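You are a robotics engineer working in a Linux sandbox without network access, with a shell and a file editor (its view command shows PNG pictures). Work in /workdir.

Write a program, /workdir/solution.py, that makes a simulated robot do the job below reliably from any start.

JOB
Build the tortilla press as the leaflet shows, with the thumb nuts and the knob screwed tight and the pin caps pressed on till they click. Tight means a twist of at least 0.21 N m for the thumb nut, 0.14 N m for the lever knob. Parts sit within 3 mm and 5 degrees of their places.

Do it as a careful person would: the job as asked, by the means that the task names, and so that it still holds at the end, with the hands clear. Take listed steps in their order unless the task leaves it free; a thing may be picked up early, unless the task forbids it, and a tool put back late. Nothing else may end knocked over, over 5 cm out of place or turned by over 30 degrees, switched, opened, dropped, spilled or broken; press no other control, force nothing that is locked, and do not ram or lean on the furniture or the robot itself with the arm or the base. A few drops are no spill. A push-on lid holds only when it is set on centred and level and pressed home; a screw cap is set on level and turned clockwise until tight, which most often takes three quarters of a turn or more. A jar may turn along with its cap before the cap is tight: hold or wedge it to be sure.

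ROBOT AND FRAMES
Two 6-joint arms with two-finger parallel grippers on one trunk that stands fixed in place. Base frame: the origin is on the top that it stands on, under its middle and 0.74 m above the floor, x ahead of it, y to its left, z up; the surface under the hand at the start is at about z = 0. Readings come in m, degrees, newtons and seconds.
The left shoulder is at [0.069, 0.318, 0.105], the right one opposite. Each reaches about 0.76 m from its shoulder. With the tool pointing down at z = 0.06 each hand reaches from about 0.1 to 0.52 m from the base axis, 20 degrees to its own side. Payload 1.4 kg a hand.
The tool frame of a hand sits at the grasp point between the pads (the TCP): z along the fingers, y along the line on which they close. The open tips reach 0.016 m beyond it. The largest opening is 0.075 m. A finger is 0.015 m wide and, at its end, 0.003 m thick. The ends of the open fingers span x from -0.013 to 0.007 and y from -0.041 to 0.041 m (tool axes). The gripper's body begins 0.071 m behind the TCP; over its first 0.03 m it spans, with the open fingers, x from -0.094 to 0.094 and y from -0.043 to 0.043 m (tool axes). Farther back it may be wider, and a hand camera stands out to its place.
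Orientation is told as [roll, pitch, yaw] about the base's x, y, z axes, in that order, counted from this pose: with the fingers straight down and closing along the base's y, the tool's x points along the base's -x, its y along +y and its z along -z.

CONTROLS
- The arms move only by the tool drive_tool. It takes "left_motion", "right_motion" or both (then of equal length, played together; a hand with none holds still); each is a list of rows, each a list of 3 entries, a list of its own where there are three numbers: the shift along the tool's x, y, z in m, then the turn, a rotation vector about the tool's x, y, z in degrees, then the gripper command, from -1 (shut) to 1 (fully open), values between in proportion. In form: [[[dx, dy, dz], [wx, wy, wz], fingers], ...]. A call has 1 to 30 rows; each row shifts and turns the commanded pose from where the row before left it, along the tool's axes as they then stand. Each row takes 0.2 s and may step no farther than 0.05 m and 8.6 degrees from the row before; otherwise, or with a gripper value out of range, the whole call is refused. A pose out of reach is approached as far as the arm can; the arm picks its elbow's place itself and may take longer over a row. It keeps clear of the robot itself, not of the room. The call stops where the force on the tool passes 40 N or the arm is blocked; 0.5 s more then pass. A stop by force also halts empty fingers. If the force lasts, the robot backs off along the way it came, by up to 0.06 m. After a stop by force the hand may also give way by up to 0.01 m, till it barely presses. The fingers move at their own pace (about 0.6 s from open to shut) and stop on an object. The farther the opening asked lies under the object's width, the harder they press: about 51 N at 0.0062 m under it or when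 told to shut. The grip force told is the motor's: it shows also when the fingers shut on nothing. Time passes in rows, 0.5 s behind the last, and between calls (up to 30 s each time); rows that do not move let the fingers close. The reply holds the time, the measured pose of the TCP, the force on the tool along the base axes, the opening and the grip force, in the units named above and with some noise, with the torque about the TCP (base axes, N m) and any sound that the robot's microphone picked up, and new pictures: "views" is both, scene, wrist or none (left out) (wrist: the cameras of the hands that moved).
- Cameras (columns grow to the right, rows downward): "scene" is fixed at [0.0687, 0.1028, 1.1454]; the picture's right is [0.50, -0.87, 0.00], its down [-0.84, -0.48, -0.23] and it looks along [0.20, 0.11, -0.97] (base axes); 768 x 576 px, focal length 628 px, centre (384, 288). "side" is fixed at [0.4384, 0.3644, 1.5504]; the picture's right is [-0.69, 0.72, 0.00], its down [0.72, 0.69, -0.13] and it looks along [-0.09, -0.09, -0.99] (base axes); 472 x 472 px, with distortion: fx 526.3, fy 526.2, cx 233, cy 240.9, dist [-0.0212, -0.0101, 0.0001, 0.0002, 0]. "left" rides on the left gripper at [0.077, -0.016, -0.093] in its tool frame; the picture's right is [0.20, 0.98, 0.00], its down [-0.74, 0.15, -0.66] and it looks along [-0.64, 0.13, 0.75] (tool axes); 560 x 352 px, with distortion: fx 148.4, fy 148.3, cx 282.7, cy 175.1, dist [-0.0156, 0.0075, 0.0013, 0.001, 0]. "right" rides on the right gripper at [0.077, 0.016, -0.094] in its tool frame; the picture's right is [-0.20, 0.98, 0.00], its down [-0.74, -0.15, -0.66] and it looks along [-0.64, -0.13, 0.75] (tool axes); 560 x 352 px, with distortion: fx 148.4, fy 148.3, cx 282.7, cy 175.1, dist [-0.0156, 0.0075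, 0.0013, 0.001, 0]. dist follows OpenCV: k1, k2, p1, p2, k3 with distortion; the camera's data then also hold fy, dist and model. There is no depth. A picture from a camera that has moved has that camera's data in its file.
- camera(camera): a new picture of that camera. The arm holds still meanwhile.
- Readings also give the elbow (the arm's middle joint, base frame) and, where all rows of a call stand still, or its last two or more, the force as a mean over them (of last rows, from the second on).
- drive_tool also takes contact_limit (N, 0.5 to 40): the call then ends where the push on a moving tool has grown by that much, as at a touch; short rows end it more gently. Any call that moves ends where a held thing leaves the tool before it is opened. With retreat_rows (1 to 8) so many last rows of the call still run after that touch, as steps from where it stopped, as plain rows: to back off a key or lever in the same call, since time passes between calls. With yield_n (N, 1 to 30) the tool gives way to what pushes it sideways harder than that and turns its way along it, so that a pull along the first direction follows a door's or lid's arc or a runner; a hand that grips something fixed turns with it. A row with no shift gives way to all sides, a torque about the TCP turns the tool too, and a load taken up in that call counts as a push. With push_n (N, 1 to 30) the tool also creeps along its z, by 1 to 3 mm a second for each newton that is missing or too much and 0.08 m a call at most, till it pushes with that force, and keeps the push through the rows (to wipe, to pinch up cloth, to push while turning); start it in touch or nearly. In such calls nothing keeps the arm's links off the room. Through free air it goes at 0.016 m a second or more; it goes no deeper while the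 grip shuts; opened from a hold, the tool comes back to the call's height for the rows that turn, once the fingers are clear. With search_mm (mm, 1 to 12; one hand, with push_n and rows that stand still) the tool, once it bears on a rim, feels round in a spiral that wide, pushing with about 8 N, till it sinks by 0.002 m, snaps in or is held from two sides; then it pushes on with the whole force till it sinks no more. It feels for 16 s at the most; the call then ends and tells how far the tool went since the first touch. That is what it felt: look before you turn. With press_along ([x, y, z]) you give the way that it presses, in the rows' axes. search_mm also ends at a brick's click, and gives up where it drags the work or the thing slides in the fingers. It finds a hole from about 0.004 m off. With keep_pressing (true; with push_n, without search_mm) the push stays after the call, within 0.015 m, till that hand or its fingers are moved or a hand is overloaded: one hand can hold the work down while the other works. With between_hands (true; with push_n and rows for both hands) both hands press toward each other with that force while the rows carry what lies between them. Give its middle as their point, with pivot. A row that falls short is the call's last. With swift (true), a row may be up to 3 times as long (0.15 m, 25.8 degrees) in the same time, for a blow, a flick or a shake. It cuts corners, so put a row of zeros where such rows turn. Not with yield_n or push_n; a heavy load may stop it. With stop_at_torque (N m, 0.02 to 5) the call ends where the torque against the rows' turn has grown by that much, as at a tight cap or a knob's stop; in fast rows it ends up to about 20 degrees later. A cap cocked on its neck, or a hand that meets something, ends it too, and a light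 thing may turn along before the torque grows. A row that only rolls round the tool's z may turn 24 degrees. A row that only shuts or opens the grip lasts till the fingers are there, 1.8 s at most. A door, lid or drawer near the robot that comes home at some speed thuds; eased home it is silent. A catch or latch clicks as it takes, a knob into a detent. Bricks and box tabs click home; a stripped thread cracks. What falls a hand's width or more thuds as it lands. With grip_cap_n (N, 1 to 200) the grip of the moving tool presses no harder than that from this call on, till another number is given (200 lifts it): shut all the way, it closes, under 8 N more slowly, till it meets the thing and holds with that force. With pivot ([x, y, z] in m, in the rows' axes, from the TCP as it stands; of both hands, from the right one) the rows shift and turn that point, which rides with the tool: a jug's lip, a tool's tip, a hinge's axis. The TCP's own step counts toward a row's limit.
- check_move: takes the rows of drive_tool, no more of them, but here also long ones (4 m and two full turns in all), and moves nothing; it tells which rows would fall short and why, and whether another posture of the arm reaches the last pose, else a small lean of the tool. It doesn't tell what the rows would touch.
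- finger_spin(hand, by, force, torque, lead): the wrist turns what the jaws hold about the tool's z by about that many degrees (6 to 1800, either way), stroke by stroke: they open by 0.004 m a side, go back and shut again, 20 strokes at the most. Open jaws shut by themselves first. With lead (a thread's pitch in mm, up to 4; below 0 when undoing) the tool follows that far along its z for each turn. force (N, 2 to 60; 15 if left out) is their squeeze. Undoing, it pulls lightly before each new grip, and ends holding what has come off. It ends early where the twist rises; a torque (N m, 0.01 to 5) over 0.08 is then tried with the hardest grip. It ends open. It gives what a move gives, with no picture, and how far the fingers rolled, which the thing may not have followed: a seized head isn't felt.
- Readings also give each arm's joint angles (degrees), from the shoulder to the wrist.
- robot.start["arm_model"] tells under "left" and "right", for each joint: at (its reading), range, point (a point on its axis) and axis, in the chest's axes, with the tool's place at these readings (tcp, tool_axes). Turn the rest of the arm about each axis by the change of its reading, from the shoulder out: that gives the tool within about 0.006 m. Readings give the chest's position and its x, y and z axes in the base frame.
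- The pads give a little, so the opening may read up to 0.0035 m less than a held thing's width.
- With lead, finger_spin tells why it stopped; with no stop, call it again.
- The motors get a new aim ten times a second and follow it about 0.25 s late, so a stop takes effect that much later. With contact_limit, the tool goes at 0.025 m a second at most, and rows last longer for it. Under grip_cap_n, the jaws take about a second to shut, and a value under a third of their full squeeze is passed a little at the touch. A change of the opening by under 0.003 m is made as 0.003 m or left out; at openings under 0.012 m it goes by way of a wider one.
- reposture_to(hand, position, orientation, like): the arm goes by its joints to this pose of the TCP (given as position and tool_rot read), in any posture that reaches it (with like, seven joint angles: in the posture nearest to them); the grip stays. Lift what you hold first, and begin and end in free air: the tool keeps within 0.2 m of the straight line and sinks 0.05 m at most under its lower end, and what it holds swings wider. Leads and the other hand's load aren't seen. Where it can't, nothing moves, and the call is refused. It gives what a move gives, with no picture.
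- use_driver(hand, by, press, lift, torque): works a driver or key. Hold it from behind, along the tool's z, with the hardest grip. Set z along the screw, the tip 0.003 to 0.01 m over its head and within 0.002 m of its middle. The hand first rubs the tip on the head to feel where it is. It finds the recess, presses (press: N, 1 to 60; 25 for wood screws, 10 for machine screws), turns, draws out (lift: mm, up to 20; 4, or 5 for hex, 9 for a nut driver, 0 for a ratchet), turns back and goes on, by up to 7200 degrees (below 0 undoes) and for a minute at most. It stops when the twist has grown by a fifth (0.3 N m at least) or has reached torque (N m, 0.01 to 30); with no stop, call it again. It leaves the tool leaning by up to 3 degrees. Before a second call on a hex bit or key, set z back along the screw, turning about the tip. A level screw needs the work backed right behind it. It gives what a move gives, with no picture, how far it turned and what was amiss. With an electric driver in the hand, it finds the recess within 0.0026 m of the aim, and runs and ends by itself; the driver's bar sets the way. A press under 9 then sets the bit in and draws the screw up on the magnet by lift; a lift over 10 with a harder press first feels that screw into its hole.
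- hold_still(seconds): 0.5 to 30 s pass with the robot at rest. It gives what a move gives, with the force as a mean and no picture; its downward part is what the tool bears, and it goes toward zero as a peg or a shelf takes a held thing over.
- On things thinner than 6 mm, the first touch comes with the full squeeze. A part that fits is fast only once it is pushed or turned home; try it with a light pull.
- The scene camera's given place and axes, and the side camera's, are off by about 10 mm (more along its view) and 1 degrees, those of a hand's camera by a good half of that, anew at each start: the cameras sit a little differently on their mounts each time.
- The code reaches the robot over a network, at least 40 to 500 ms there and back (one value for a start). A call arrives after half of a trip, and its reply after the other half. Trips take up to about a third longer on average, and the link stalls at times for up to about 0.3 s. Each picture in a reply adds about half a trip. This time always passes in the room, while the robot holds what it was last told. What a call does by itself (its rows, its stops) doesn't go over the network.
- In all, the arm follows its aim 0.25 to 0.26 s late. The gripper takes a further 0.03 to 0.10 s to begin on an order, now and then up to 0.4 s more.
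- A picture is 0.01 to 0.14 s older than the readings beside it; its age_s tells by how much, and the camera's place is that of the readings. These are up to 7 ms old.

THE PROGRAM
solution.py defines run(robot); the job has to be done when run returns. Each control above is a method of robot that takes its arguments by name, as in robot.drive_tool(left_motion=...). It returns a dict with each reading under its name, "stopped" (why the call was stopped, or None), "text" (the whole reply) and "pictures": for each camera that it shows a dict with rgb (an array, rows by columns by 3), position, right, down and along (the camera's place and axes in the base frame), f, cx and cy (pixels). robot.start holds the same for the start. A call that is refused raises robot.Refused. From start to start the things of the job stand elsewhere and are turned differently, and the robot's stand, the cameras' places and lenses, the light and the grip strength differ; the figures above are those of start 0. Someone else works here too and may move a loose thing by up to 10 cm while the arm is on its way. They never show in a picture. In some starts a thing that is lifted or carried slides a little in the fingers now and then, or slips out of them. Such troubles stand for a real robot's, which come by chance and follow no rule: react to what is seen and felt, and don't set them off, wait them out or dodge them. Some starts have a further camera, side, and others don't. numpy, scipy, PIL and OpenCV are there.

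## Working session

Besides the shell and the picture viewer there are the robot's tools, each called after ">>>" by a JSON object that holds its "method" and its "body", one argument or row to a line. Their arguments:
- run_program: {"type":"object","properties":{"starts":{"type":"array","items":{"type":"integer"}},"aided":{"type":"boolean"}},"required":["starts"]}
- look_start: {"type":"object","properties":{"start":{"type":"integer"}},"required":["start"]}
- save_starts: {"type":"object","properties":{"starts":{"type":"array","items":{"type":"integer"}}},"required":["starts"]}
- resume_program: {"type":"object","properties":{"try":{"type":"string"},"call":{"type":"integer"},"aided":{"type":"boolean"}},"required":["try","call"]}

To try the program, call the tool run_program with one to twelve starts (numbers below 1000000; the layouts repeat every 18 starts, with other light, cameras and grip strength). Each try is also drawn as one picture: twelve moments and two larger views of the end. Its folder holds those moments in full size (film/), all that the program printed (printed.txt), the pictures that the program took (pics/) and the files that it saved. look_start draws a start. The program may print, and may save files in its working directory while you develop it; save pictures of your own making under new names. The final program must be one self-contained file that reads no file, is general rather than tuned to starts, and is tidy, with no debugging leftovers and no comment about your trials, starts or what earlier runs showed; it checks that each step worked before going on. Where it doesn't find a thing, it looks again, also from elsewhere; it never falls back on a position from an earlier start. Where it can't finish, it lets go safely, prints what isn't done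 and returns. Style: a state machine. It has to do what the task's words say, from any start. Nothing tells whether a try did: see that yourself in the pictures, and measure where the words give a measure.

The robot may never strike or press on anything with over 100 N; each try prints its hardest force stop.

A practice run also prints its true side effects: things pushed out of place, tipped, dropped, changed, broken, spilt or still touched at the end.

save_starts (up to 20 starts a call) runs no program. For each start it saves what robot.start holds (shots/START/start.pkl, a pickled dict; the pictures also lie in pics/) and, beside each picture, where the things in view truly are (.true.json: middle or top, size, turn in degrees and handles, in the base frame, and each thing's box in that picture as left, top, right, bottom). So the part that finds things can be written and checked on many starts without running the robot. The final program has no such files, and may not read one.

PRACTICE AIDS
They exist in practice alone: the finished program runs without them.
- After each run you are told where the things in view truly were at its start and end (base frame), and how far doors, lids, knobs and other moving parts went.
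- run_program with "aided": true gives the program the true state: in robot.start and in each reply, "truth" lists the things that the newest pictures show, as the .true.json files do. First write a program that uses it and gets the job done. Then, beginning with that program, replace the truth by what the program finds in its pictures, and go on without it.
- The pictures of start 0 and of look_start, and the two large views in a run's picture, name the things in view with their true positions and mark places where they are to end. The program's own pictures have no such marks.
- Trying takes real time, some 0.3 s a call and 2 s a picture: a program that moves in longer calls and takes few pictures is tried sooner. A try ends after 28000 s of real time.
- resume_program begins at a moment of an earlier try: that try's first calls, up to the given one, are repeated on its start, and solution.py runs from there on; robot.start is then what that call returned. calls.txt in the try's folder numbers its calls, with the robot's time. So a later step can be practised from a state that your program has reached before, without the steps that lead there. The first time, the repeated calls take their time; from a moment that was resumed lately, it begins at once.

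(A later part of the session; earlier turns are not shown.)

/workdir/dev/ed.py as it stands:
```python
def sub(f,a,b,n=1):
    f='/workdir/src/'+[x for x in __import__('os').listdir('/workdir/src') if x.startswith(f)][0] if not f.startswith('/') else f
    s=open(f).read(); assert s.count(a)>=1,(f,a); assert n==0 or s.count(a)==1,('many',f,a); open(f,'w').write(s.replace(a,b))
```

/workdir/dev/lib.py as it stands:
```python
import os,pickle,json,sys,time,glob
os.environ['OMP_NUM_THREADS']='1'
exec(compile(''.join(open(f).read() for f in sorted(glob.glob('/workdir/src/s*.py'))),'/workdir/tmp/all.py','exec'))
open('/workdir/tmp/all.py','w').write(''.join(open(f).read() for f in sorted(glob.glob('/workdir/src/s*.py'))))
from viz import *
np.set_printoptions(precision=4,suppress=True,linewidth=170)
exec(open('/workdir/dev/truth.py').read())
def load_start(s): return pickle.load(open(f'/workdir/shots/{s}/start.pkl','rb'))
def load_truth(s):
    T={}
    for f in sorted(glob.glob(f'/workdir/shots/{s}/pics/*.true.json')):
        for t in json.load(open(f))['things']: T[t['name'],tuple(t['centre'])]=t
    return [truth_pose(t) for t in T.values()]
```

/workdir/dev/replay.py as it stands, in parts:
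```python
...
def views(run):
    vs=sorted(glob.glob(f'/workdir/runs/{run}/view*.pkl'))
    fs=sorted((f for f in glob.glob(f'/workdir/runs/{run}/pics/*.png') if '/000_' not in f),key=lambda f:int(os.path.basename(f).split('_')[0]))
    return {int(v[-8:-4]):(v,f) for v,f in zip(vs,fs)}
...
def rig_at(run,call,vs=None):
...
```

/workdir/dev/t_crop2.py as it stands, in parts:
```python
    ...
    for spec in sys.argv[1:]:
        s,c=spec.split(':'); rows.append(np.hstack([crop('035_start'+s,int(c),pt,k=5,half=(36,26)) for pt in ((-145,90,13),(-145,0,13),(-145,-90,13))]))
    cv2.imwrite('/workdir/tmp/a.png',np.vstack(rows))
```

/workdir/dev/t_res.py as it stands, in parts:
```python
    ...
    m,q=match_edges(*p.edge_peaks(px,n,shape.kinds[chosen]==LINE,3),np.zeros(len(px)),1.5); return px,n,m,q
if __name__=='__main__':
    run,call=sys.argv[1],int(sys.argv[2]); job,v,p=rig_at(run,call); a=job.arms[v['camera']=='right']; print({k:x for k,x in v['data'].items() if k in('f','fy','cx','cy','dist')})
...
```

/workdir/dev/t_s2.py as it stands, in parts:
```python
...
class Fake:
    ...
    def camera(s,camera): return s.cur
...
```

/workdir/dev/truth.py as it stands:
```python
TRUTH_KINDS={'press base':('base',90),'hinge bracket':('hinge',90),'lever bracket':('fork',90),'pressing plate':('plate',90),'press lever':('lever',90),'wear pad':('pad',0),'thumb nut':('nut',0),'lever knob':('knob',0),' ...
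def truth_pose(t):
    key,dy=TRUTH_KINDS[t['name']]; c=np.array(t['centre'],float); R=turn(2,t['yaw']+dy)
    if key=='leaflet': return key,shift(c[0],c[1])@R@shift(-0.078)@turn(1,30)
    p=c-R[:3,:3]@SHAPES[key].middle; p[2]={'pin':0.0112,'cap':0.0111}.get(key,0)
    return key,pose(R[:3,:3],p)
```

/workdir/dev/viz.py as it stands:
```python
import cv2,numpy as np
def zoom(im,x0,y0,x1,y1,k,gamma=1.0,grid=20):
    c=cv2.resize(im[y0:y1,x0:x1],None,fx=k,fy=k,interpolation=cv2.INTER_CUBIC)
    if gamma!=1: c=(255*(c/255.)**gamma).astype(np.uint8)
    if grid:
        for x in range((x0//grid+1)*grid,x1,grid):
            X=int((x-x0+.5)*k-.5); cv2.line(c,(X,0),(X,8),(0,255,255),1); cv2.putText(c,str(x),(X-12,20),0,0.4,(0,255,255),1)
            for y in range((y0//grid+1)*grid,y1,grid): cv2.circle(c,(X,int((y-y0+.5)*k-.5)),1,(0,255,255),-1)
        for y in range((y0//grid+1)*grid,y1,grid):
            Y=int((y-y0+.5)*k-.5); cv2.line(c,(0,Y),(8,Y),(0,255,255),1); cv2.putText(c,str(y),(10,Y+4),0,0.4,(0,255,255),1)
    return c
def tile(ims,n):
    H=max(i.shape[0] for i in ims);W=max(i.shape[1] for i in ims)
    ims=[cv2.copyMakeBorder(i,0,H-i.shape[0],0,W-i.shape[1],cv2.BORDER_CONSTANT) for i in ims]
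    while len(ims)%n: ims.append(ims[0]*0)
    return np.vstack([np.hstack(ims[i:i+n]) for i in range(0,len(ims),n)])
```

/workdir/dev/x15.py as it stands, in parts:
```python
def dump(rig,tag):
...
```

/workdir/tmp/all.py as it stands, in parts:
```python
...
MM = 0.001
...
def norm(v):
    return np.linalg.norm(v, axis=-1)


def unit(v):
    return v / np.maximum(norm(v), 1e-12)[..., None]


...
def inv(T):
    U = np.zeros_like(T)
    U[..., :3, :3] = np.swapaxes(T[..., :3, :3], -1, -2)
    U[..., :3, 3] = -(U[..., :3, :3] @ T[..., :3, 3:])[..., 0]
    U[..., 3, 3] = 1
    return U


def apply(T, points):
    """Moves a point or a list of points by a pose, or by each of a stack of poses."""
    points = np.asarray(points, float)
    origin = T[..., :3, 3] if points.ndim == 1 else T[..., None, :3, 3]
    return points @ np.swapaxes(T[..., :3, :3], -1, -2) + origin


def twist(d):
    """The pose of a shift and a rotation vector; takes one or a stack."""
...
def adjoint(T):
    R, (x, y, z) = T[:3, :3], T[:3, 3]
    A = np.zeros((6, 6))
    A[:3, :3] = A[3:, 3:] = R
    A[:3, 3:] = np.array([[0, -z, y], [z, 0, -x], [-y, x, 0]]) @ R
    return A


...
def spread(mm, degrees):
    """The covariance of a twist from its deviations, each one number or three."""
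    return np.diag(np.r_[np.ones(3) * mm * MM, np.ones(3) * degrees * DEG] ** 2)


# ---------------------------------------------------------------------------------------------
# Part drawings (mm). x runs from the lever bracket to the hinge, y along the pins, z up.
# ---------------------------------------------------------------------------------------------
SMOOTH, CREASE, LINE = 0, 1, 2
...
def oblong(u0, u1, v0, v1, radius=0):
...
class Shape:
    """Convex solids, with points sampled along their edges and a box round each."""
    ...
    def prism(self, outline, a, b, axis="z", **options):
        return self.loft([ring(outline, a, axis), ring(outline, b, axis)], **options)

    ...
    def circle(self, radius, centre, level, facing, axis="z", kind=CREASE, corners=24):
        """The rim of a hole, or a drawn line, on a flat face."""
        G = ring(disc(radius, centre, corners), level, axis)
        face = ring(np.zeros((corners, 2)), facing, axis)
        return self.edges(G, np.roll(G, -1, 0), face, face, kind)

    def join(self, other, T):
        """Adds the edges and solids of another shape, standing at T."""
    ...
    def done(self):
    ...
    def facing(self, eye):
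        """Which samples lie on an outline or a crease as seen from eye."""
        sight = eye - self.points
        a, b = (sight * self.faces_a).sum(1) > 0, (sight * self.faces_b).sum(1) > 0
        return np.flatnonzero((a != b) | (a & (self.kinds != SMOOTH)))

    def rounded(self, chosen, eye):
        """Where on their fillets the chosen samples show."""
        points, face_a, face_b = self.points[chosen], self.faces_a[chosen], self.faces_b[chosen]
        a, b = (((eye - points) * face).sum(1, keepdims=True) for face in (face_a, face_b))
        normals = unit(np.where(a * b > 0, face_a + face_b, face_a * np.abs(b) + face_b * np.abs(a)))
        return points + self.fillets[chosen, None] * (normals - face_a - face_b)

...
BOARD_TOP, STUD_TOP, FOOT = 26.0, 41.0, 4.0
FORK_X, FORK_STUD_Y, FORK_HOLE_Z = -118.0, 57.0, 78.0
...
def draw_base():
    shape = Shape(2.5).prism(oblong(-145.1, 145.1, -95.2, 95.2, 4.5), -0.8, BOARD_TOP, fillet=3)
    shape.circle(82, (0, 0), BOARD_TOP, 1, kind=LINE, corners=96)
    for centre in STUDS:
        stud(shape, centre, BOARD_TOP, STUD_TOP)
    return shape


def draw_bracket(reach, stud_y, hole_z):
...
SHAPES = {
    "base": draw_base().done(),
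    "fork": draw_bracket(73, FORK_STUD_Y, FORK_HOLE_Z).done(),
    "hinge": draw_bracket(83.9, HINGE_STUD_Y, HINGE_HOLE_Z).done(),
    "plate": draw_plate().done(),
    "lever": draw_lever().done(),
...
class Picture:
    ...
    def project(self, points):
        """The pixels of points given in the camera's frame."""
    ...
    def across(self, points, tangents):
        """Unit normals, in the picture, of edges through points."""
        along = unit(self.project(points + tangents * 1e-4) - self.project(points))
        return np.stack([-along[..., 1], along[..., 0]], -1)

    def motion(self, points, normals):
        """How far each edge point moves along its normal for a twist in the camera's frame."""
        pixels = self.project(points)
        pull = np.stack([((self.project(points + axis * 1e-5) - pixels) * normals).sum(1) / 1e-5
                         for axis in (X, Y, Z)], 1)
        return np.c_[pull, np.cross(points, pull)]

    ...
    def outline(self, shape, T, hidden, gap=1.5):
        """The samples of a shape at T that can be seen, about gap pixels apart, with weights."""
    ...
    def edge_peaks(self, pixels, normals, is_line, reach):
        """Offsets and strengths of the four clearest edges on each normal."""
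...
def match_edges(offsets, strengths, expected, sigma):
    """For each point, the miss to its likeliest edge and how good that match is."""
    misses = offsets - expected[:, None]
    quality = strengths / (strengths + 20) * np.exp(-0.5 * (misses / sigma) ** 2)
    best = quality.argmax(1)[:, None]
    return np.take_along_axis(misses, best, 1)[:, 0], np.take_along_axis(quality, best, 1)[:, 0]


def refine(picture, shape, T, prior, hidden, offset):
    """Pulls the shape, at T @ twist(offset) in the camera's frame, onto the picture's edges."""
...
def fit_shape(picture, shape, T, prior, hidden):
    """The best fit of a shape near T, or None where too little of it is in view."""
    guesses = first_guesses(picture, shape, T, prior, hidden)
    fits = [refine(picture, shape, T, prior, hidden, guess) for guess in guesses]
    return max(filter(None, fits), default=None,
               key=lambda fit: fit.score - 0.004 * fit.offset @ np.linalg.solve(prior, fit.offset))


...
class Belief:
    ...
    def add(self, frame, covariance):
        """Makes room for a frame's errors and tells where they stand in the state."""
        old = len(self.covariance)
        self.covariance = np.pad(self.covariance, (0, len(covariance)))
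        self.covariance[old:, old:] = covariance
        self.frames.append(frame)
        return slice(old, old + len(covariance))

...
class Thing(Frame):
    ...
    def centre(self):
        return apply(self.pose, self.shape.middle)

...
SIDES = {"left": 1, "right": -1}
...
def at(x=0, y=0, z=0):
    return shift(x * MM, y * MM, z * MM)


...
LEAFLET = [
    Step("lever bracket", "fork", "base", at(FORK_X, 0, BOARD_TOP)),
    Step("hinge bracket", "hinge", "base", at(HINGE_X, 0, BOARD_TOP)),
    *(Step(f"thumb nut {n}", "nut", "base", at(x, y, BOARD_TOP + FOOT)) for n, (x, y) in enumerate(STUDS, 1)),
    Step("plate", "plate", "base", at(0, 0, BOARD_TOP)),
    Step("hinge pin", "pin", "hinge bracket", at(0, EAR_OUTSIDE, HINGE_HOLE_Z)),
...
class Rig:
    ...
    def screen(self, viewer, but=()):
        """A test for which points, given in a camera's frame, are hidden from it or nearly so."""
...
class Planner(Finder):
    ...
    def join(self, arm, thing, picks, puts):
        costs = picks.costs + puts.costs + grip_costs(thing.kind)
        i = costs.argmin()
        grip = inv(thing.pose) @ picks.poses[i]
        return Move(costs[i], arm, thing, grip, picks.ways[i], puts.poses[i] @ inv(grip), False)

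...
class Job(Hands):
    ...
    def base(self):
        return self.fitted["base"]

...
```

View /workdir/tmp/a.png

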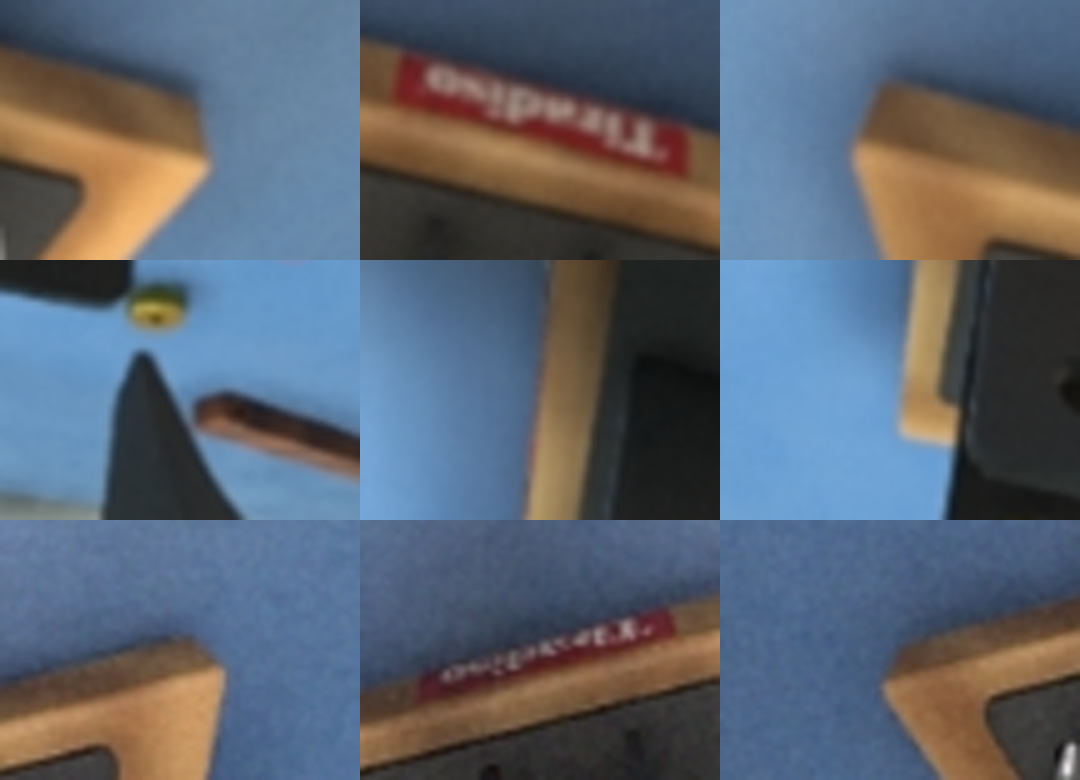

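```bash
cd /workdir/dev; export OMP_NUM_THREADS=1; cat > t_lens.py <<'E'
from t_res import *
# solve lens parameters jointly over many views (each with its own pose), Gauss-Newton with Schur complement
def items(run,cam,n=14):
    vs=views(run); out=[]
    cs=[c for c in vs if c>45]
    for c in cs:
        v=pickle.load(open(vs[c][0],'rb'))
        if v['camera']==cam: out.append(c)
    out=out[::max(1,len(out)//n)]; res=[]
    for c in out:
        try: job,v,p=rig_at(run,c,vs)
        except Exception as e: continue
        a=job.arms[cam=='right']
        for t in job.things:
            if t.kind in('base','plate','lever','fork','hinge') and t is not a.held:
                T=inv(a.camera.pose)@t.pose
                if norm(T[:3,3])<0.32: res.append((p,t.shape,T,job.screen(a.camera,[t]),t.kind,c))
    return res
def solve(its):
    par=np.zeros(5); Ts=[it[2] for it in its]; base=(its[0][0].focal.copy(),its[0][0].centre.copy(),its[0][0].distortion.copy())
    def setp(p,par): p.focal=base[0]*(1+par[0]+np.array([par[4],-par[4]])); p.centre=base[1]+par[1:3]; p.distortion=base[2]+np.r_[par[3],0,0,0,0]
    for rnd in range(5):
        H=np.zeros((5,5)); g=np.zeros(5); sc=[]
        for i,(p,sh,_,h,k,c) in enumerate(its):
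            setp(p,par); f=refine(p,sh,Ts[i],spread(5,2),h,np.zeros(6))
            if not f or f.size<150 or f.score<0.25: continue
            U=Ts[i]=Ts[i]@twist(f.offset); sc.append(f.score)
            chosen,w=p.outline(sh,U,h); pts=apply(U,sh.rounded(chosen,inv(U)[:3,3])); px=p.project(pts); n=p.across(pts,sh.tangents[chosen]@U[:3,:3].T)
            m,q=match_edges(*p.edge_peaks(px,n,sh.kinds[chosen]==LINE,3),np.zeros(len(px)),1.0); A=p.motion(pts,n)@adjoint(U); B=[]
            for j in range(5):
                e=np.eye(5)[j]*1e-4; setp(p,par+e); B.append(((p.project(pts)-px)*n).sum(1)/1e-4)
            setp(p,par); B=np.array(B).T; W=(q*w)[:,None]; AA=A.T@(A*W)+np.linalg.inv(spread(10,4)); AB=A.T@(B*W)
            H+=B.T@(B*W)-AB.T@np.linalg.solve(AA,AB); g+=B.T@(W[:,0]*m)-AB.T@np.linalg.solve(AA,A.T@(W[:,0]*m))
        if rnd==0: s0=np.mean(sc)
        par=par+1.3*np.linalg.solve(H,g)
    return par,s0,np.mean(sc),len(sc),np.sqrt(np.diag(np.linalg.inv(H)))*2
for spec in sys.argv[1:]:
    s,cam=spec.split(':'); r=solve(items('035_start'+s,cam)); print(spec,'df,cx,cy,k1,asp',r[0].round(4),'score %.3f -> %.3f n=%d'%r[1:4],'sd',r[4].round(4),flush=True)
E
python t_lens.py 39:left 40:left 36:left & python t_lens.py 40:right 36:right 43:left; wait
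```

```text
39:left df,cx,cy,k1,asp [ 0.0064 -0.8646  0.6277 -0.0006  0.0024] score 0.504 -> 0.507 n=33 sd [0.0044 0.4234 0.6733 0.002  0.0015]
40:right df,cx,cy,k1,asp [-0.0117  0.4487  0.4323 -0.001   0.0013] score 0.586 -> 0.583 n=24 sd [0.0036 0.3777 0.7352 0.002  0.0015]
40:left df,cx,cy,k1,asp [ 0.0078 -0.7839  4.5091 -0.0058  0.0083] score 0.485 -> 0.459 n=20 sd [0.0099 0.7044 1.4076 0.0042 0.0025]
36:left df,cx,cy,k1,asp [ 0.0013  0.0912 -0.2476 -0.0002  0.0008] score 0.576 -> 0.575 n=29 sd [0.004  0.5315 0.5714 0.0021 0.0012]
36:right df,cx,cy,k1,asp [-0.0042  0.5829  0.2461 -0.0005  0.0007] score 0.581 -> 0.596 n=42 sd [0.0049 0.4849 0.8399 0.0019 0.0018]
43:left df,cx,cy,k1,asp [-0.0063  0.0242 -0.7932 -0.0016  0.0005] score 0.577 -> 0.580 n=27 sd [0.004  0.5322 0.4773 0.0022 0.0011]
```

```bash
cd /workdir/dev; export OMP_NUM_THREADS=1; cat > t_edge.py <<'E'
from t_res import *
import re
def press_views(run,lo='hinge bracket',hi='thumb nut 4'):
    log=open(f'/workdir/runs/{run}/log.txt',errors='ignore').read()
    g=lambda n,d:int((re.findall(r'\[(\d+) \d+s\] STATE tick_off '+n,log) or [d])[0])
    a,b=g(lo,9999),g(hi,9999); vs=views(run); out=[]
    for c in vs:
        if a<c<b:
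            v=pickle.load(open(vs[c][0],'rb'))
            if v['camera'] not in SIDES: continue
            job,v,p=rig_at(run,c,vs); arm=job.arms[v['camera']=='right']; base=job.fitted['base']; T=inv(arm.camera.pose)@base.pose
            if min(norm(apply(T,(x,0,0.03))) for x in(-.118,0,.118))>0.22: continue
            mem=[base,job.fitted['lever bracket'],job.fitted['hinge bracket']]
            out.append(dict(run=run,c=c,cam=v['camera'],p=p,T=T,h=job.screen(arm.camera,mem)))
    return out
def compound(): return Shape().join(SHAPES['base'],np.eye(4)).join(SHAPES['fork'],LEAFLET[0].seat).join(SHAPES['hinge'],LEAFLET[1].seat).done()
if __name__=='__main__':
  sh=compound()
  for s in sys.argv[1:]:
    V=press_views('035_start'+s)
    for cam in SIDES:
        H=g=0; sc=[]
        for it in [x for x in V if x['cam']==cam]:
            p,h=it['p'],it['h']; f=refine(p,sh,it['T'],spread(5,2),h,np.zeros(6))
            if not f or f.size<200: continue
            U=it['T']@twist(f.offset); sc.append(f.score)
            chosen,w=p.outline(sh,U,h); pts=apply(U,sh.rounded(chosen,inv(U)[:3,3])); px=p.project(pts); n=p.across(pts,sh.tangents[chosen]@U[:3,:3].T)
            m,q=match_edges(*p.edge_peaks(px,n,sh.kinds[chosen]==LINE,3),np.zeros(len(px)),1.3); A=p.motion(pts,n)@adjoint(U)
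            La,Lb=(cv2.remap(p.colours[...,0],(px+n*(m[:,None]+k))[None].astype(np.float32),None,cv2.INTER_LINEAR)[0] for k in(-2.5,2.5))
            B=((La-Lb)/(La+Lb+1))[:,None]; W=(q*w)[:,None]; AA=A.T@(A*W)+np.linalg.inv(spread(10,4)); AB=A.T@(B*W)
            H=H+B.T@(B*W)-AB.T@np.linalg.solve(AA,AB); g=g+B.T@(W[:,0]*m)-AB.T@np.linalg.solve(AA,A.T@(W[:,0]*m))
        if sc: print(s,cam,len(sc),'score %.2f'%np.mean(sc),'shift to dark',(g/H).round(2),flush=True)
E
python t_edge.py 36 37 38 39 40 & python t_edge.py 41 42 43 44; wait
```

```text
41 left 15 score 0.45 shift to dark [[-0.1]]
41 right 21 score 0.50 shift to dark [[-0.18]]
36 left 43 score 0.51 shift to dark [[0.06]]
36 right 6 score 0.48 shift to dark [[-0.51]]
42 left 19 score 0.49 shift to dark [[-0.05]]
42 right 18 score 0.58 shift to dark [[-0.12]]
37 right 38 score 0.47 shift to dark [[0.11]]
38 left 30 score 0.46 shift to dark [[0.23]]
43 left 33 score 0.50 shift to dark [[0.15]]
38 right 5 score 0.43 shift to dark [[0.22]]
39 left 7 score 0.43 shift to dark [[-0.19]]
40 left 21 score 0.40 shift to dark [[0.19]]
44 left 42 score 0.53 shift to dark [[-0.12]]
40 right 17 score 0.54 shift to dark [[0.01]]
```

```bash
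cd /workdir/dev; export OMP_NUM_THREADS=1; cat > t_edge2.py <<'E'
from t_edge import *
sh=compound(); nb,nf=len(SHAPES['base'].points),len(SHAPES['fork'].points); owner=np.r_[[0]*nb,[1]*nf,[2]*(len(sh.points)-nb-nf)]
def label(i,eye):
    P=sh.points[i]/MM; o='BFH'[owner[i]]; t=np.abs(sh.tangents[i]); a,b=((eye-sh.points[i])@f>0 for f in(sh.faces_a[i],sh.faces_b[i])); s='c' if a and b else 's'
    if sh.kinds[i]==LINE: return 'circle'
    d='xyz'[t.argmax()] if t.max()>0.95 else 'r'
    if o=='B':
        if abs(P[0])<130 and abs(P[1])<80: return 'stud'
        return f'B {"bot" if P[2]<0 else "top" if P[2]>25.9 else "vert"} {d if d!="r" else "r"} {s}'
    z=P[2]-26; x=abs(abs(P[0])-118)
    if np.allclose(sh.faces_a[i],sh.faces_b[i]): return o+' hole'
    if abs(P[1])>19 or x>14 or z<1: return f'{o} foot {"bot" if z<1 else "top" if z>3.9 else "vert"} {d} {s}'
    return f'{o} ear {"in" if abs(P[1])<15.2 else "out" if abs(P[1])>18.4 else "mid"} {d} {s}'
R=[]
for s in sys.argv[2:]:
    for it in press_views('035_start'+s):
        p,h=it['p'],it['h']; f=refine(p,sh,it['T'],spread(5,2),h,np.zeros(6))
        if not f or f.size<200: continue
        U=it['T']@twist(f.offset); eye=inv(U)[:3,3]
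        chosen,w=p.outline(sh,U,h); pts=apply(U,sh.rounded(chosen,eye)); px=p.project(pts); n=p.across(pts,sh.tangents[chosen]@U[:3,:3].T)
        offs,st=p.edge_peaks(px,n,sh.kinds[chosen]==LINE,4); A=p.motion(pts,n)@adjoint(U)
        R.append(dict(s=s,cam=it['cam'],c=it['c'],chosen=chosen,w=w,A=A,offs=offs,st=st,lab=[label(i,eye) for i in chosen],fa=sh.faces_a[chosen],fb=sh.faces_b[chosen],P=sh.points[chosen],eye=eye))
pickle.dump(R,open(f'/workdir/tmp/edge{sys.argv[1]}.pkl','wb'))
E
python t_edge2.py 0 36 37 38 39 40 & python t_edge2.py 1 41 42 43 44; wait
cat > t_edge3.py <<'E'
from lib import *
R=pickle.load(open('/workdir/tmp/edge0.pkl','rb'))+pickle.load(open('/workdir/tmp/edge1.pkl','rb'))
def run(R,show=True):
    labs=sorted({l for r in R for l in r['lab']}); ix={l:i for i,l in enumerate(labs)}; n=len(labs); par=np.zeros(n); cnt=np.zeros(n); Q=np.zeros(n)
    for r in R: r['x']=np.zeros(6)
    for rnd,sg in enumerate((2,1.5,1.2,1,1,1)):
        H=np.eye(n)*30; g=-30*par; cnt[:]=0; Q[:]=0
        for r in R:
            k=np.array([ix[l] for l in r['lab']]); out=r['fa']+r['fb']
            flat=np.all(np.isclose(r['fa'],r['fb']),1); out=np.where(flat[:,None],unit(r['P']*(1,1,0)),unit(out))
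            sens=(r['A'][:,:3]*out).sum(1); sens=np.sign(sens)*norm(r['A'][:,:3])*MM
            B=np.zeros((len(k),n)); B[np.arange(len(k)),k]=sens; A=r['A']
            for _ in range(2):
                m,q=match_edges(r['offs'],r['st'],A@r['x']+B@par,sg); W=(q*r['w'])[:,None]; AA=A.T@(A*W)+np.linalg.inv(spread(10,4)); r['x']=r['x']+np.linalg.solve(AA,A.T@(W[:,0]*m))
            m,q=match_edges(r['offs'],r['st'],A@r['x']+B@par,sg); W=(q*r['w'])[:,None]; AB=A.T@(B*W)
            H+=B.T@(B*W)-AB.T@np.linalg.solve(AA,AB); g+=B.T@(W[:,0]*m)-AB.T@np.linalg.solve(AA,A.T@(W[:,0]*m)); np.add.at(cnt,k,1); np.add.at(Q,k,q)
        par+=np.linalg.solve(H,g)
    return {l:(par[i],cnt[i],Q[i]/cnt[i]) for l,i in ix.items()}
a=run(R); blurry=[r for r in R if (r['s'],r['cam']) in(('39','left'),('40','left'),('38','left'),('38','right'))]; b=run(blurry)
for l,(p,c,q) in a.items():
    if c>600: print(f'{l:20s} {p:+.2f} n={c:6.0f} q={q:.2f}   blurry', '%+.2f n=%.0f q=%.2f'%b[l] if l in b else '')
E
python t_edge3.py
```

```text
B bot x s            +0.94 n=  5172 q=0.51   blurry +0.82 n=1317 q=0.46
B bot y s            -1.18 n=  7271 q=0.45   blurry -1.13 n=1632 q=0.43
B top r s            +0.03 n=   859 q=0.51   blurry +0.05 n=181 q=0.42
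B top x c            +0.28 n=  5110 q=0.52   blurry +0.32 n=1354 q=0.47
B top x s            -0.07 n= 24047 q=0.69   blurry -0.01 n=4918 q=0.67
B top y c            +0.81 n=  7046 q=0.43   blurry +0.86 n=1580 q=0.47
B top y s            +0.09 n= 10715 q=0.46   blurry +0.29 n=2052 q=0.34
B vert z s           -0.22 n=  2090 q=0.42   blurry -0.14 n=481 q=0.36
F ear in x c         +0.07 n=  2720 q=0.45   blurry -0.00 n=490 q=0.40
F ear in x s         +0.02 n=  4916 q=0.54   blurry +0.00 n=806 q=0.51
F ear in z c         +0.15 n=  9068 q=0.43   blurry +0.15 n=1502 q=0.42
F ear in z s         -0.06 n= 12896 q=0.61   blurry -0.13 n=2152 q=0.57
F ear mid y s        -0.06 n=  1754 q=0.43   blurry -0.05 n=307 q=0.40
F ear out r s        -0.05 n=   623 q=0.63   blurry -0.07 n=113 q=0.59
F ear out x s        -0.06 n=  4165 q=0.62   blurry -0.08 n=751 q=0.62
F ear out z c        +0.12 n=  1948 q=0.39   blurry -0.05 n=240 q=0.49
F ear out z s        -0.11 n= 12793 q=0.54   blurry -0.17 n=2155 q=0.51
F foot bot y s       -0.11 n= 13300 q=0.68   blurry -0.11 n=2406 q=0.63
F foot top x s       -0.25 n=  1750 q=0.53   blurry -0.20 n=408 q=0.42
F foot top y c       +0.69 n= 13254 q=0.62   blurry +0.76 n=2405 q=0.60
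F foot top y s       -0.12 n=  6874 q=0.58   blurry -0.17 n=1143 q=0.56
F hole               -0.06 n=  6545 q=0.44   blurry -0.07 n=1119 q=0.38
H ear in r c         -0.00 n=   668 q=0.44   blurry +0.13 n=110 q=0.46
H ear in r s         -0.07 n=   664 q=0.42   blurry -0.11 n=141 q=0.45
H ear in x c         -0.12 n=  2538 q=0.43   blurry +0.01 n=425 q=0.40
H ear in x s         -0.00 n=  4693 q=0.44   blurry -0.00 n=887 q=0.39
H ear in z c         +0.14 n=  6426 q=0.33   blurry -0.13 n=1236 q=0.19
H ear in z s         -0.13 n=  9603 q=0.38   blurry -0.14 n=1972 q=0.33
H ear mid y s        +0.06 n=  2149 q=0.32   blurry +0.07 n=413 q=0.29
H ear out r s        -0.05 n=   855 q=0.42   blurry +0.01 n=155 q=0.39
H ear out x c        -0.06 n=  1243 q=0.52   blurry -0.07 n=269 q=0.46
H ear out x s        +0.04 n=  4689 q=0.44   blurry +0.15 n=937 q=0.36
H ear out z c        -0.11 n=  2591 q=0.36   blurry -0.14 n=601 q=0.24
H ear out z s        -0.03 n= 10287 q=0.43   blurry -0.17 n=2143 q=0.36
H foot bot x s       -0.02 n=  1226 q=0.40   blurry -0.33 n=248 q=0.30
H foot bot y s       -0.27 n= 19324 q=0.50   blurry -0.40 n=3970 q=0.46
H foot top r s       +0.04 n=   646 q=0.30   blurry +0.02 n=142 q=0.23
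H foot top x c       -0.00 n=  1218 q=0.56   blurry -0.23 n=245 q=0.47
H foot top x s       +0.05 n=  2678 q=0.40   blurry +0.05 n=509 q=0.37
H foot top y c       -0.08 n= 19318 q=0.65   blurry -0.24 n=3966 q=0.58
H foot top y s       +0.07 n= 14028 q=0.42   blurry +0.25 n=2721 q=0.33
H foot vert z s      -0.07 n=   678 q=0.21   blurry -0.07 n=143 q=0.17
H hole               -0.01 n=  9461 q=0.30   blurry -0.02 n=1835 q=0.22
circle               +0.01 n= 28630 q=0.51   blurry +0.03 n=5633 q=0.42
stud                 -0.50 n=  4670 q=0.32   blurry -0.71 n=919 q=0.30
```

```bash
cd /workdir/dev; export OMP_NUM_THREADS=1; python - <<'E'
src=open('t_edge3.py').read().split('a=run(R)')[0]; exec(src)
for r in R:
    for i,l in enumerate(r['lab']):
        if l.startswith('B bot') and l[6] in 'xy':
            P=r['P'][i]; s=r['eye']-P; out=s[0]*np.sign(P[0]) if l[6]=='y' else s[1]*np.sign(P[1]); ang=np.degrees(np.arctan2(out,s[2]))
            r['lab'][i]=l+(' near' if P[0]<0 else ' far')*(l[6]=='y')+(' mid' if abs(P[1])<0.04 else ' out')*(l[6]=='y')+f' a{int(ang//15)*15}'
        if l.startswith('B top') and l[-1]=='c' and l[6] in 'xy':
            P=r['P'][i]; s=r['eye']-P; out=s[0]*np.sign(P[0]) if l[6]=='y' else s[1]*np.sign(P[1]); ang=np.degrees(np.arctan2(out,s[2]))
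            r['lab'][i]=l+(' mid' if abs(P[1])<0.04 else ' out')*(l[6]=='y')+f' a{int(ang//15)*15}'
a=run(R)
for l,(p,c,q) in a.items():
    if c>150 and l[0]=='B': print(f'{l:28s} {p:+.2f} n={c:6.0f} q={q:.2f}')
E
```

```text
B bot x s a0                 -0.24 n=  2433 q=0.44
B bot x s a15                +1.21 n=  1497 q=0.60
B bot x s a30                +0.65 n=  1214 q=0.58
B bot y s near mid a0        -0.89 n=  3357 q=0.44
B bot y s near mid a15       -1.03 n=   261 q=0.45
B bot y s near out a0        -1.47 n=  3288 q=0.47
B bot y s near out a15       -1.34 n=   271 q=0.51
B top r s                    +0.01 n=   859 q=0.51
B top x c a0                 +0.56 n=  1811 q=0.55
B top x c a15                +0.44 n=  1537 q=0.49
B top x c a30                +0.41 n=  1289 q=0.59
B top x c a45                -0.93 n=   418 q=0.60
B top x s                    -0.07 n= 24047 q=0.69
B top y c mid a0             +0.91 n=  2794 q=0.41
B top y c mid a15            +0.90 n=   845 q=0.40
B top y c out a0             +0.78 n=  2549 q=0.47
B top y c out a15            +0.43 n=   852 q=0.42
B top y s                    +0.08 n= 10715 q=0.46
B vert z s                   -0.25 n=  2090 q=0.42
```

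```bash
cd /workdir/dev; export OMP_NUM_THREADS=1; python - <<'E'
from ed import sub
sub('s02','''    def hides(self, eye''','''    def crispness(self, chosen, eye):
        """How far the chosen samples can be trusted: a fillet blurs a crease and lies in shadow at the foot."""
        faces = np.array([self.faces_a[chosen], self.faces_b[chosen]])
        vague = (((eye - self.points[chosen]) * faces).sum(2) > 0).all(0) | (faces[..., 2] < -0.9).any(0)
        return 1 / (1 + (vague * self.fillets[chosen] / CRISP) ** 2)

    def hides(self, eye''')
sub('s02','SMOOTH, CREASE, LINE = 0, 1, 2','SMOOTH, CREASE, LINE = 0, 1, 2\nCRISP = 1 * MM')
sub('s03','''        step = np.zeros(6)
        for sigma''','''        step, crispness = np.zeros(6), shape.crispness(chosen, inv(U)[:3, 3])
        for sigma''')
sub('s03','trust = weights * quality /','trust = weights * crispness * quality /')
sub('s02','''def draw_bracket(reach, stud_y, hole_z):
    shape = Shape().prism(oblong(-18, 18, -reach, reach, 5.2), 0.6, FOOT)''','''def draw_bracket(reach, stud_y, hole_z, **foot):
    shape = Shape().prism(oblong(-18, 18, -reach, reach, 5.2), 0.6, FOOT, **foot)''')
sub('s02','draw_bracket(73, FORK_STUD_Y, FORK_HOLE_Z)','draw_bracket(73, FORK_STUD_Y, FORK_HOLE_Z, sharp=95)')
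E
cat > t_edge4.py <<'E'
from t_edge import *
import builtins
G=refine.__globals__
def one(run):
    log=open(f'/workdir/runs/{run}/log.txt',errors='ignore').read(); vs=views(run)
    c=int(re.findall(r'\[(\d+) \d+s\] LEFT',log)[0]); job,v,p=rig_at(run,c,vs); arm=job.arms[v['camera']=='right']; base=job.fitted['base']; fork=next(t for t in job.things if t.kind=='fork')
    out=[dict(run=run,c=c,cam=v['camera'],p=p,T=inv(arm.camera.pose)@base.pose,h=job.screen(arm.camera,[base,fork]),first=True)]
    return out+press_views(run)[::3]
sh2=compound(); sh1=Shape().join(SHAPES['base'],np.eye(4)).join(SHAPES['fork'],LEAFLET[0].seat).done()
for s in sys.argv[1:]:
    E={k:[] for k in (99,1,.5)}; first=''
    for it in one('035_start'+s):
        p,h=it['p'],it['h']; sh=sh1 if it.get('first') else sh2; G['CRISP']=0.5*MM
        f=refine(p,sh,it['T'],spread(5,2),h,np.zeros(6)); f=f and refine(p,sh,it['T'],spread(5,2),h,f.offset)
        if not f or f.size<300: continue
        U=it['T']@twist(f.offset); pt=min(((x,0,.04) for x in(-.118,.118)),key=lambda q:norm(apply(U,q)))
        hh=lambda pts:h(pts)|np.any([SHAPES[st.kind].hides(inv(U@st.seat)[:3,3],apply(inv(U@st.seat),pts),1*MM) for st in LEAFLET[:1 if it.get('first') else 2]],0)
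        for k in E:
            G['CRISP']=k*MM; fb=refine(p,SHAPES['base'],U,spread((3,3,1),(0.5,0.5,1)),hh,np.zeros(6))
            if fb: e=(apply(twist(fb.offset),pt)-pt)/MM; E[k].append(e); first+=str(e.round(1)) if it.get('first') else ''
    print(s,len(E[1]),first,*[np.sqrt(np.mean(np.square(e),0)).round(2) for e in E.values()],flush=True)
E
python t_edge4.py 36 37 38 39 40 & python t_edge4.py 41 42 43 44; wait
```

```text
41 13 [ 0.1 -0.3  0.1][ 0.6 -0.2  0.2][ 0.7 -0.2  0.3] [0.72 0.7  0.63] [0.71 0.42 0.33] [0.75 0.36 0.3 ]
36 18 [-0.3  0.2  0.7][-0.3  0.2  0.7][-0.3  0.2  0.7] [1.01 1.33 0.42] [0.18 0.54 0.28] [0.17 0.56 0.27]
42 14 [-0.8 -0.3 -0.1][-0.4 -0.3  0.1][-0.4 -0.3  0.1] [0.82 1.11 0.96] [0.23 0.62 0.33] [0.21 0.62 0.29]
37 14 [ 0.2 -0.3  0.4][ 0.6 -0.3  0.5][ 0.7 -0.3  0.5] [0.43 0.42 0.28] [0.46 0.36 0.28] [0.5  0.38 0.28]
43 12 [-0.4  0.1  0. ][0.1 0.2 0.2][0.1 0.2 0.2] [0.67 0.54 0.32] [0.41 0.37 0.22] [0.42 0.38 0.21]
38 13 [-0.5 -0.   0.2][-0.2 -0.1  0.3][-0.1 -0.1  0.4] [0.78 0.76 0.69] [0.33 0.59 0.33] [0.32 0.66 0.33]
39 4 [-1.   0.7  0.2][-0.2  0.6  0.5][-0.1  0.6  0.6] [0.65 0.94 0.49] [0.19 0.65 0.4 ] [0.19 0.66 0.42]
44 15 [0.5 0.2 0. ][0.7 0.2 0.2][0.7 0.2 0.2] [0.62 0.56 0.47] [0.57 0.4  0.38] [0.58 0.43 0.32]
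40 14 [-1.2 -0.3 -0.2][-0.3 -0.4  0.1][-0.1 -0.4  0.1] [1.32 0.64 0.7 ] [0.21 0.79 0.3 ] [0.16 0.73 0.29]
```

```bash
cd /workdir/dev; export OMP_NUM_THREADS=1; python t_res.py 035_start39 84; python t_res.py 035_start39 84 >/dev/null; cp ../tmp/a.png ../tmp/b.png;  python - <<'E'
from t_res import *
G=refine.__globals__
for run,calls in (('035_start39',(55,59,61,81,84)),('035_start40',(51,53,55,57,109))):
  vs=views(run)
  for c in calls:
    job,v,p=rig_at(run,c,vs); a=job.arms[v['camera']=='right']; base=job.fitted['base']; T=inv(a.camera.pose)@base.pose; o=[]
    for k in (99,1):
        G['CRISP']=k*MM; f=fit_shape(p,base.shape,T,spread((3,3,1),(0.5,0.5,1)),job.screen(a.camera,[base])); o.append(f'{f.score:.2f} {((apply(twist(f.offset),(-.118,0,.04))-(-.118,0,.04))/MM).round(1)}')
    print(run,c,*o)
E
```

```text
{'f': 148.4, 'cx': 282.7, 'cy': 175.1, 'fy': 148.3, 'dist': array([-0.0156,  0.0075,  0.0013,  0.001 ,  0.    ])}
compound 0.42527708427529054 [-3.4447 -0.5801 -0.4968  0.2646 -0.0156  0.1869]
0.36 [-0.26 -0.22  0.36 -0.26  0.1  -0.38] [0.36 0.29 0.37 0.31 0.19 0.18]
0.54 [ 0.19 -0.27 -0.48 -0.31  0.62  0.  ] [0.44 0.2  0.51 0.16 0.59 0.22]
035_start39 55 0.43 [ 3.   1.1 -0.5] 0.36 [-0.5  1.3 -0.5]
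035_start39 59 0.40 [ 0.5  0.2 -0.3] 0.34 [-2.9  0.3 -0.3]
035_start39 61 0.40 [ 0.1  0.3 -0.2] 0.39 [-0.3  0.3 -0.1]
035_start39 81 0.36 [-3.6  0.2 -0.8] 0.32 [-2.7  0.1 -0.5]
035_start39 84 0.41 [-0.6 -0.7  0. ] 0.36 [-3.6 -0.4  0. ]Traceback (most recent call last):
  File "<stdin>", line 8, in <module>
AttributeError: 'NoneType' object has no attribute 'score'
```

View /workdir/tmp/b.png

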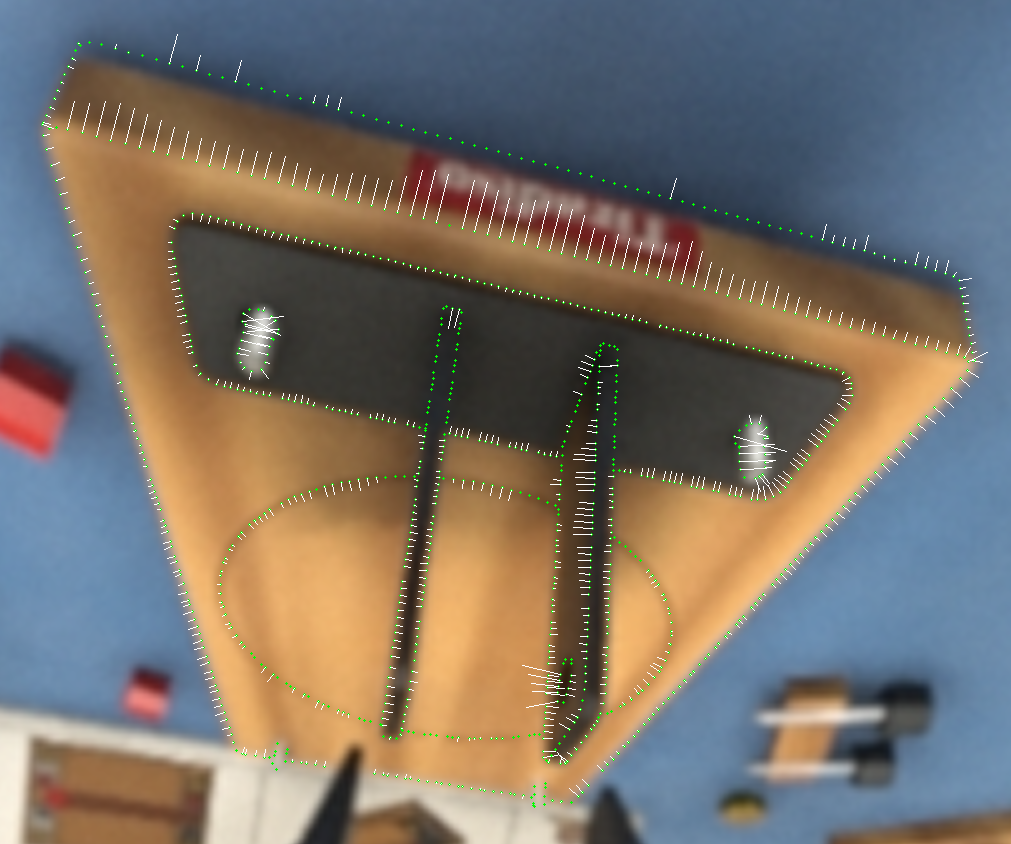

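```bash
cd /workdir/dev; export OMP_NUM_THREADS=1; python - <<'E'
from replay import *
L=[]
for s in (36,42,43,44):
    run=f'035_start{s}'; vs=views(run)
    for c in vs:
        v=pickle.load(open(vs[c][0],'rb'))
        if v['camera'] not in SIDES: continue
        B=[T for k,T,_ in v['things'] if k=='base']
        if not B or c<30: continue
        C=v['arms'][v['camera']][2]; eye=(inv(B[0])@C)[:3,3]
        for name,pt,n in (('near',(-.145,.06,0),-X),('far',(.145,.06,0),X),('left',(-.11,.095,0),Y),('right',(-.11,-.095,0),-Y)):
            d=eye-pt; ang=np.degrees(np.arctan2(d@n,d[2])); q=apply(inv(C)@B[0],pt)
            if ang>35 and norm(d)<0.2 and q[2]>0 and abs(q[0]/q[2])<1.4 and abs(q[1]/q[2])<0.9: L.append((name,round(norm(d),3),round(ang),s,c,pt))
ims=[]
for name in ('near','left','right'):
    row=[]
    for _,d,ang,s,c,pt in sorted(l for l in L if l[0]==name)[:9:3]:
        print(name,d,ang,s,c); job,v,p=rig_at(f'035_start{s}',c); a=job.arms[v['camera']=='right']; base=next(t for t in job.things if t.kind=='base'); T=inv(a.camera.pose)@base.pose
        u=p.project(apply(T,pt)).round().astype(int); k=5; im=cv2.copyMakeBorder(p.rgb,60,60,60,60,cv2.BORDER_CONSTANT)[u[1]+30:u[1]+90,u[0]+24:u[0]+96,::-1]; im=cv2.resize(im,None,fx=k,fy=k,interpolation=cv2.INTER_CUBIC)
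        i=base.shape.facing(inv(T)[:3,3])[::2]
        for w in p.project(apply(T,base.shape.rounded(i,inv(T)[:3,3]))): cv2.circle(im,tuple(((w-u+(36,30)+.5)*k).astype(int).tolist()),1,(0,255,0),-1)
        row.append(im)
    while len(row)<3: row.append(np.zeros((300,360,3),np.uint8))
    ims.append(np.hstack(row))
cv2.imwrite('/workdir/tmp/a.png',np.vstack(ims))
E
```

```text
left 0.143 36 42 701
left 0.15 38 42 726
right 0.157 41 36 814
right 0.198 63 36 585
```

View /workdir/tmp/a.png

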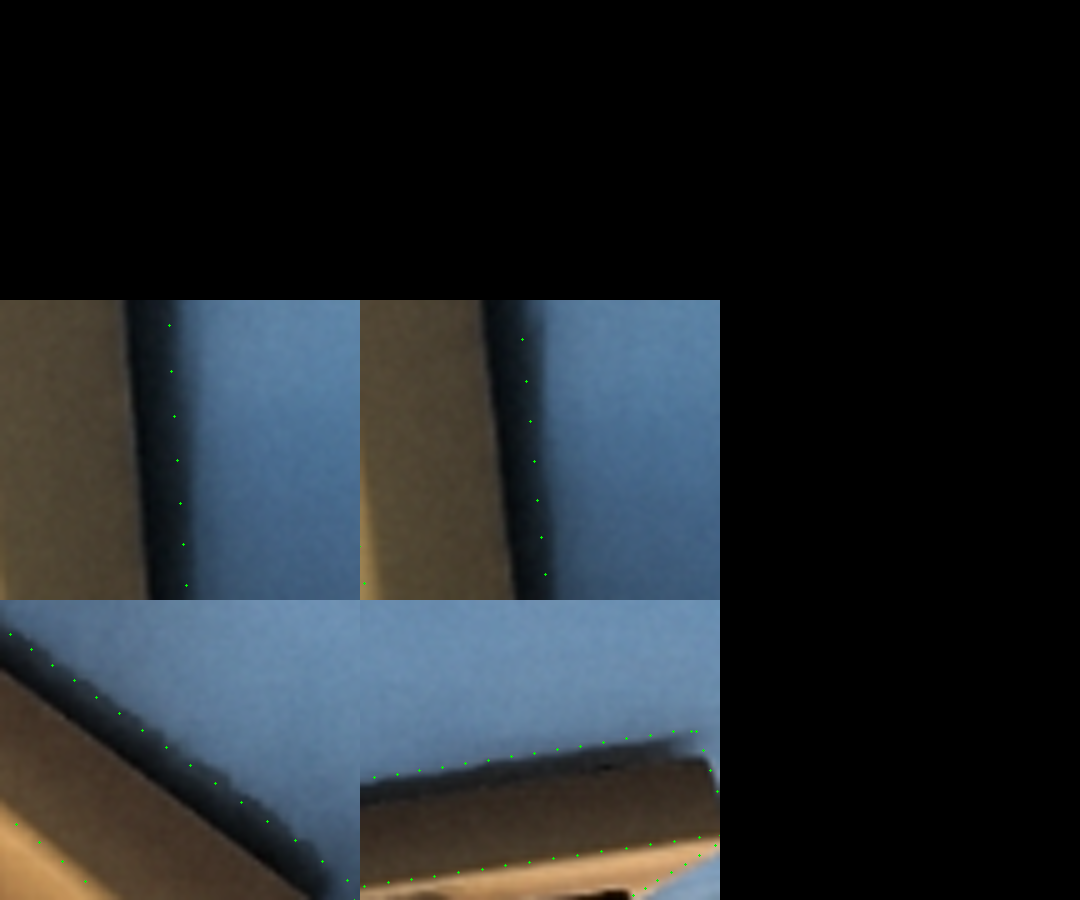

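```bash
cd /workdir/dev; export OMP_NUM_THREADS=1; python - <<'E'
from ed import sub
sub('s02','''    shape = Shape(2.5).prism(oblong(-145.1, 145.1, -95.2, 95.2, 4.5), -0.8, BOARD_TOP, fillet=3)
''','''    shape = Shape(2.5).prism(oblong(-145, 145, -95, 95, 2.5), 8, BOARD_TOP, fillet=2)
    for side in (-1, 1):
        shape.prism(oblong(-140, 140, *sorted((side * 75, side * 94))), 0, 8, unseen=(1,))
''')
s=open('t_edge2.py').read()
s=s.replace('''        return f'B {"bot" if P[2]<0 else "top" if P[2]>25.9 else "vert"} {d if d!="r" else "r"} {s}\'''','''        e=eye-sh.points[i]; ang=np.degrees(np.arctan2(e[0]*np.sign(P[0]) if d=='y' else e[1]*np.sign(P[1]),e[2])); a=f' a{int(ang//20)*20}' if d in 'xy' else ''
        if P[2]<7.5 and abs(P[0])<141 and abs(P[1])<94.5: return f'B runner {d} {s}'+a
        return f'B {"top" if P[2]>25.9 else "bot" if t[2]<0.5 else "vert"} {d} {s}'+a''')
s=s.replace("for it in press_views('035_start'+s):","for it in press_views('035_start'+s)[::2]+[x for x in press_views('035_start'+s,'plate','knob') if inv(x['T'])[2,3]<0.15]:")
open('t_edge2.py','w').write(s)
s=open('t_edge3.py').read().split('a=run(R)')[0]+'''a=run(R)
for l,(p,c,q) in a.items():
    if c>150 and l[0] in 'Bsc' or 'F foot' in l: print(f'{l:28s} {p:+.2f} n={c:6.0f} q={q:.2f}')
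'''
open('t_edge3.py','w').write(s)
E
python t_edge2.py 0 36 37 38 39 40 & python t_edge2.py 1 41 42 43 44; wait; python t_edge3.py
```

```text
B bot x s a0                 +0.73 n=  2428 q=0.44
B bot x s a20                +1.12 n=  2921 q=0.45
B bot x s a40                +1.55 n=  2668 q=0.50
B bot x s a60                +1.01 n=  1128 q=0.32
B bot y s a0                 +0.34 n=  3904 q=0.43
B bot y s a20                +1.02 n=   423 q=0.51
B bot y s a40                +2.03 n=   546 q=0.31
B runner x s a0              -0.73 n=  1970 q=0.48
B runner x s a20             +0.99 n=  3276 q=0.45
B runner x s a40             +0.47 n=  2315 q=0.32
B runner x s a60             -0.95 n=   660 q=0.36
B runner z s                 +0.18 n=   397 q=0.05
B top r s                    -0.57 n=   347 q=0.46
B top x c a0                 +0.43 n=  2168 q=0.57
B top x c a20                +0.50 n=  2656 q=0.52
B top x c a40                -0.50 n=  2821 q=0.44
B top x c a60                -0.66 n=  1863 q=0.43
B top x c a80                -0.14 n=   210 q=0.44
B top x s a-20               -0.18 n=  1687 q=0.69
B top x s a-40               -0.28 n=  7061 q=0.69
B top x s a-60               -0.25 n=  2980 q=0.68
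B top x s a-80               -0.16 n=  1097 q=0.65
B top y c a0                 +0.73 n=  3730 q=0.43
B top y c a20                +0.20 n=   406 q=0.47
B top y c a40                -1.19 n=   657 q=0.48
B top y s a-20               -0.19 n=  1562 q=0.63
B top y s a-40               -0.34 n=  1482 q=0.59
B top y s a-60               -0.04 n=  2355 q=0.54
B top y s a-80               +0.39 n=  2850 q=0.41
B vert z s                   -0.55 n=  1614 q=0.49
F foot bot r s               -0.21 n=   177 q=0.63
F foot bot x s               -0.16 n=   753 q=0.75
F foot bot y s               -0.04 n=  8572 q=0.68
F foot top r s               -0.18 n=   313 q=0.58
F foot top x s               -0.23 n=  1055 q=0.55
F foot top y s               -0.17 n=  4919 q=0.57
F foot vert z s              -0.15 n=   327 q=0.57
circle                       +0.01 n= 14346 q=0.51
stud                         -0.42 n=  2330 q=0.33
```

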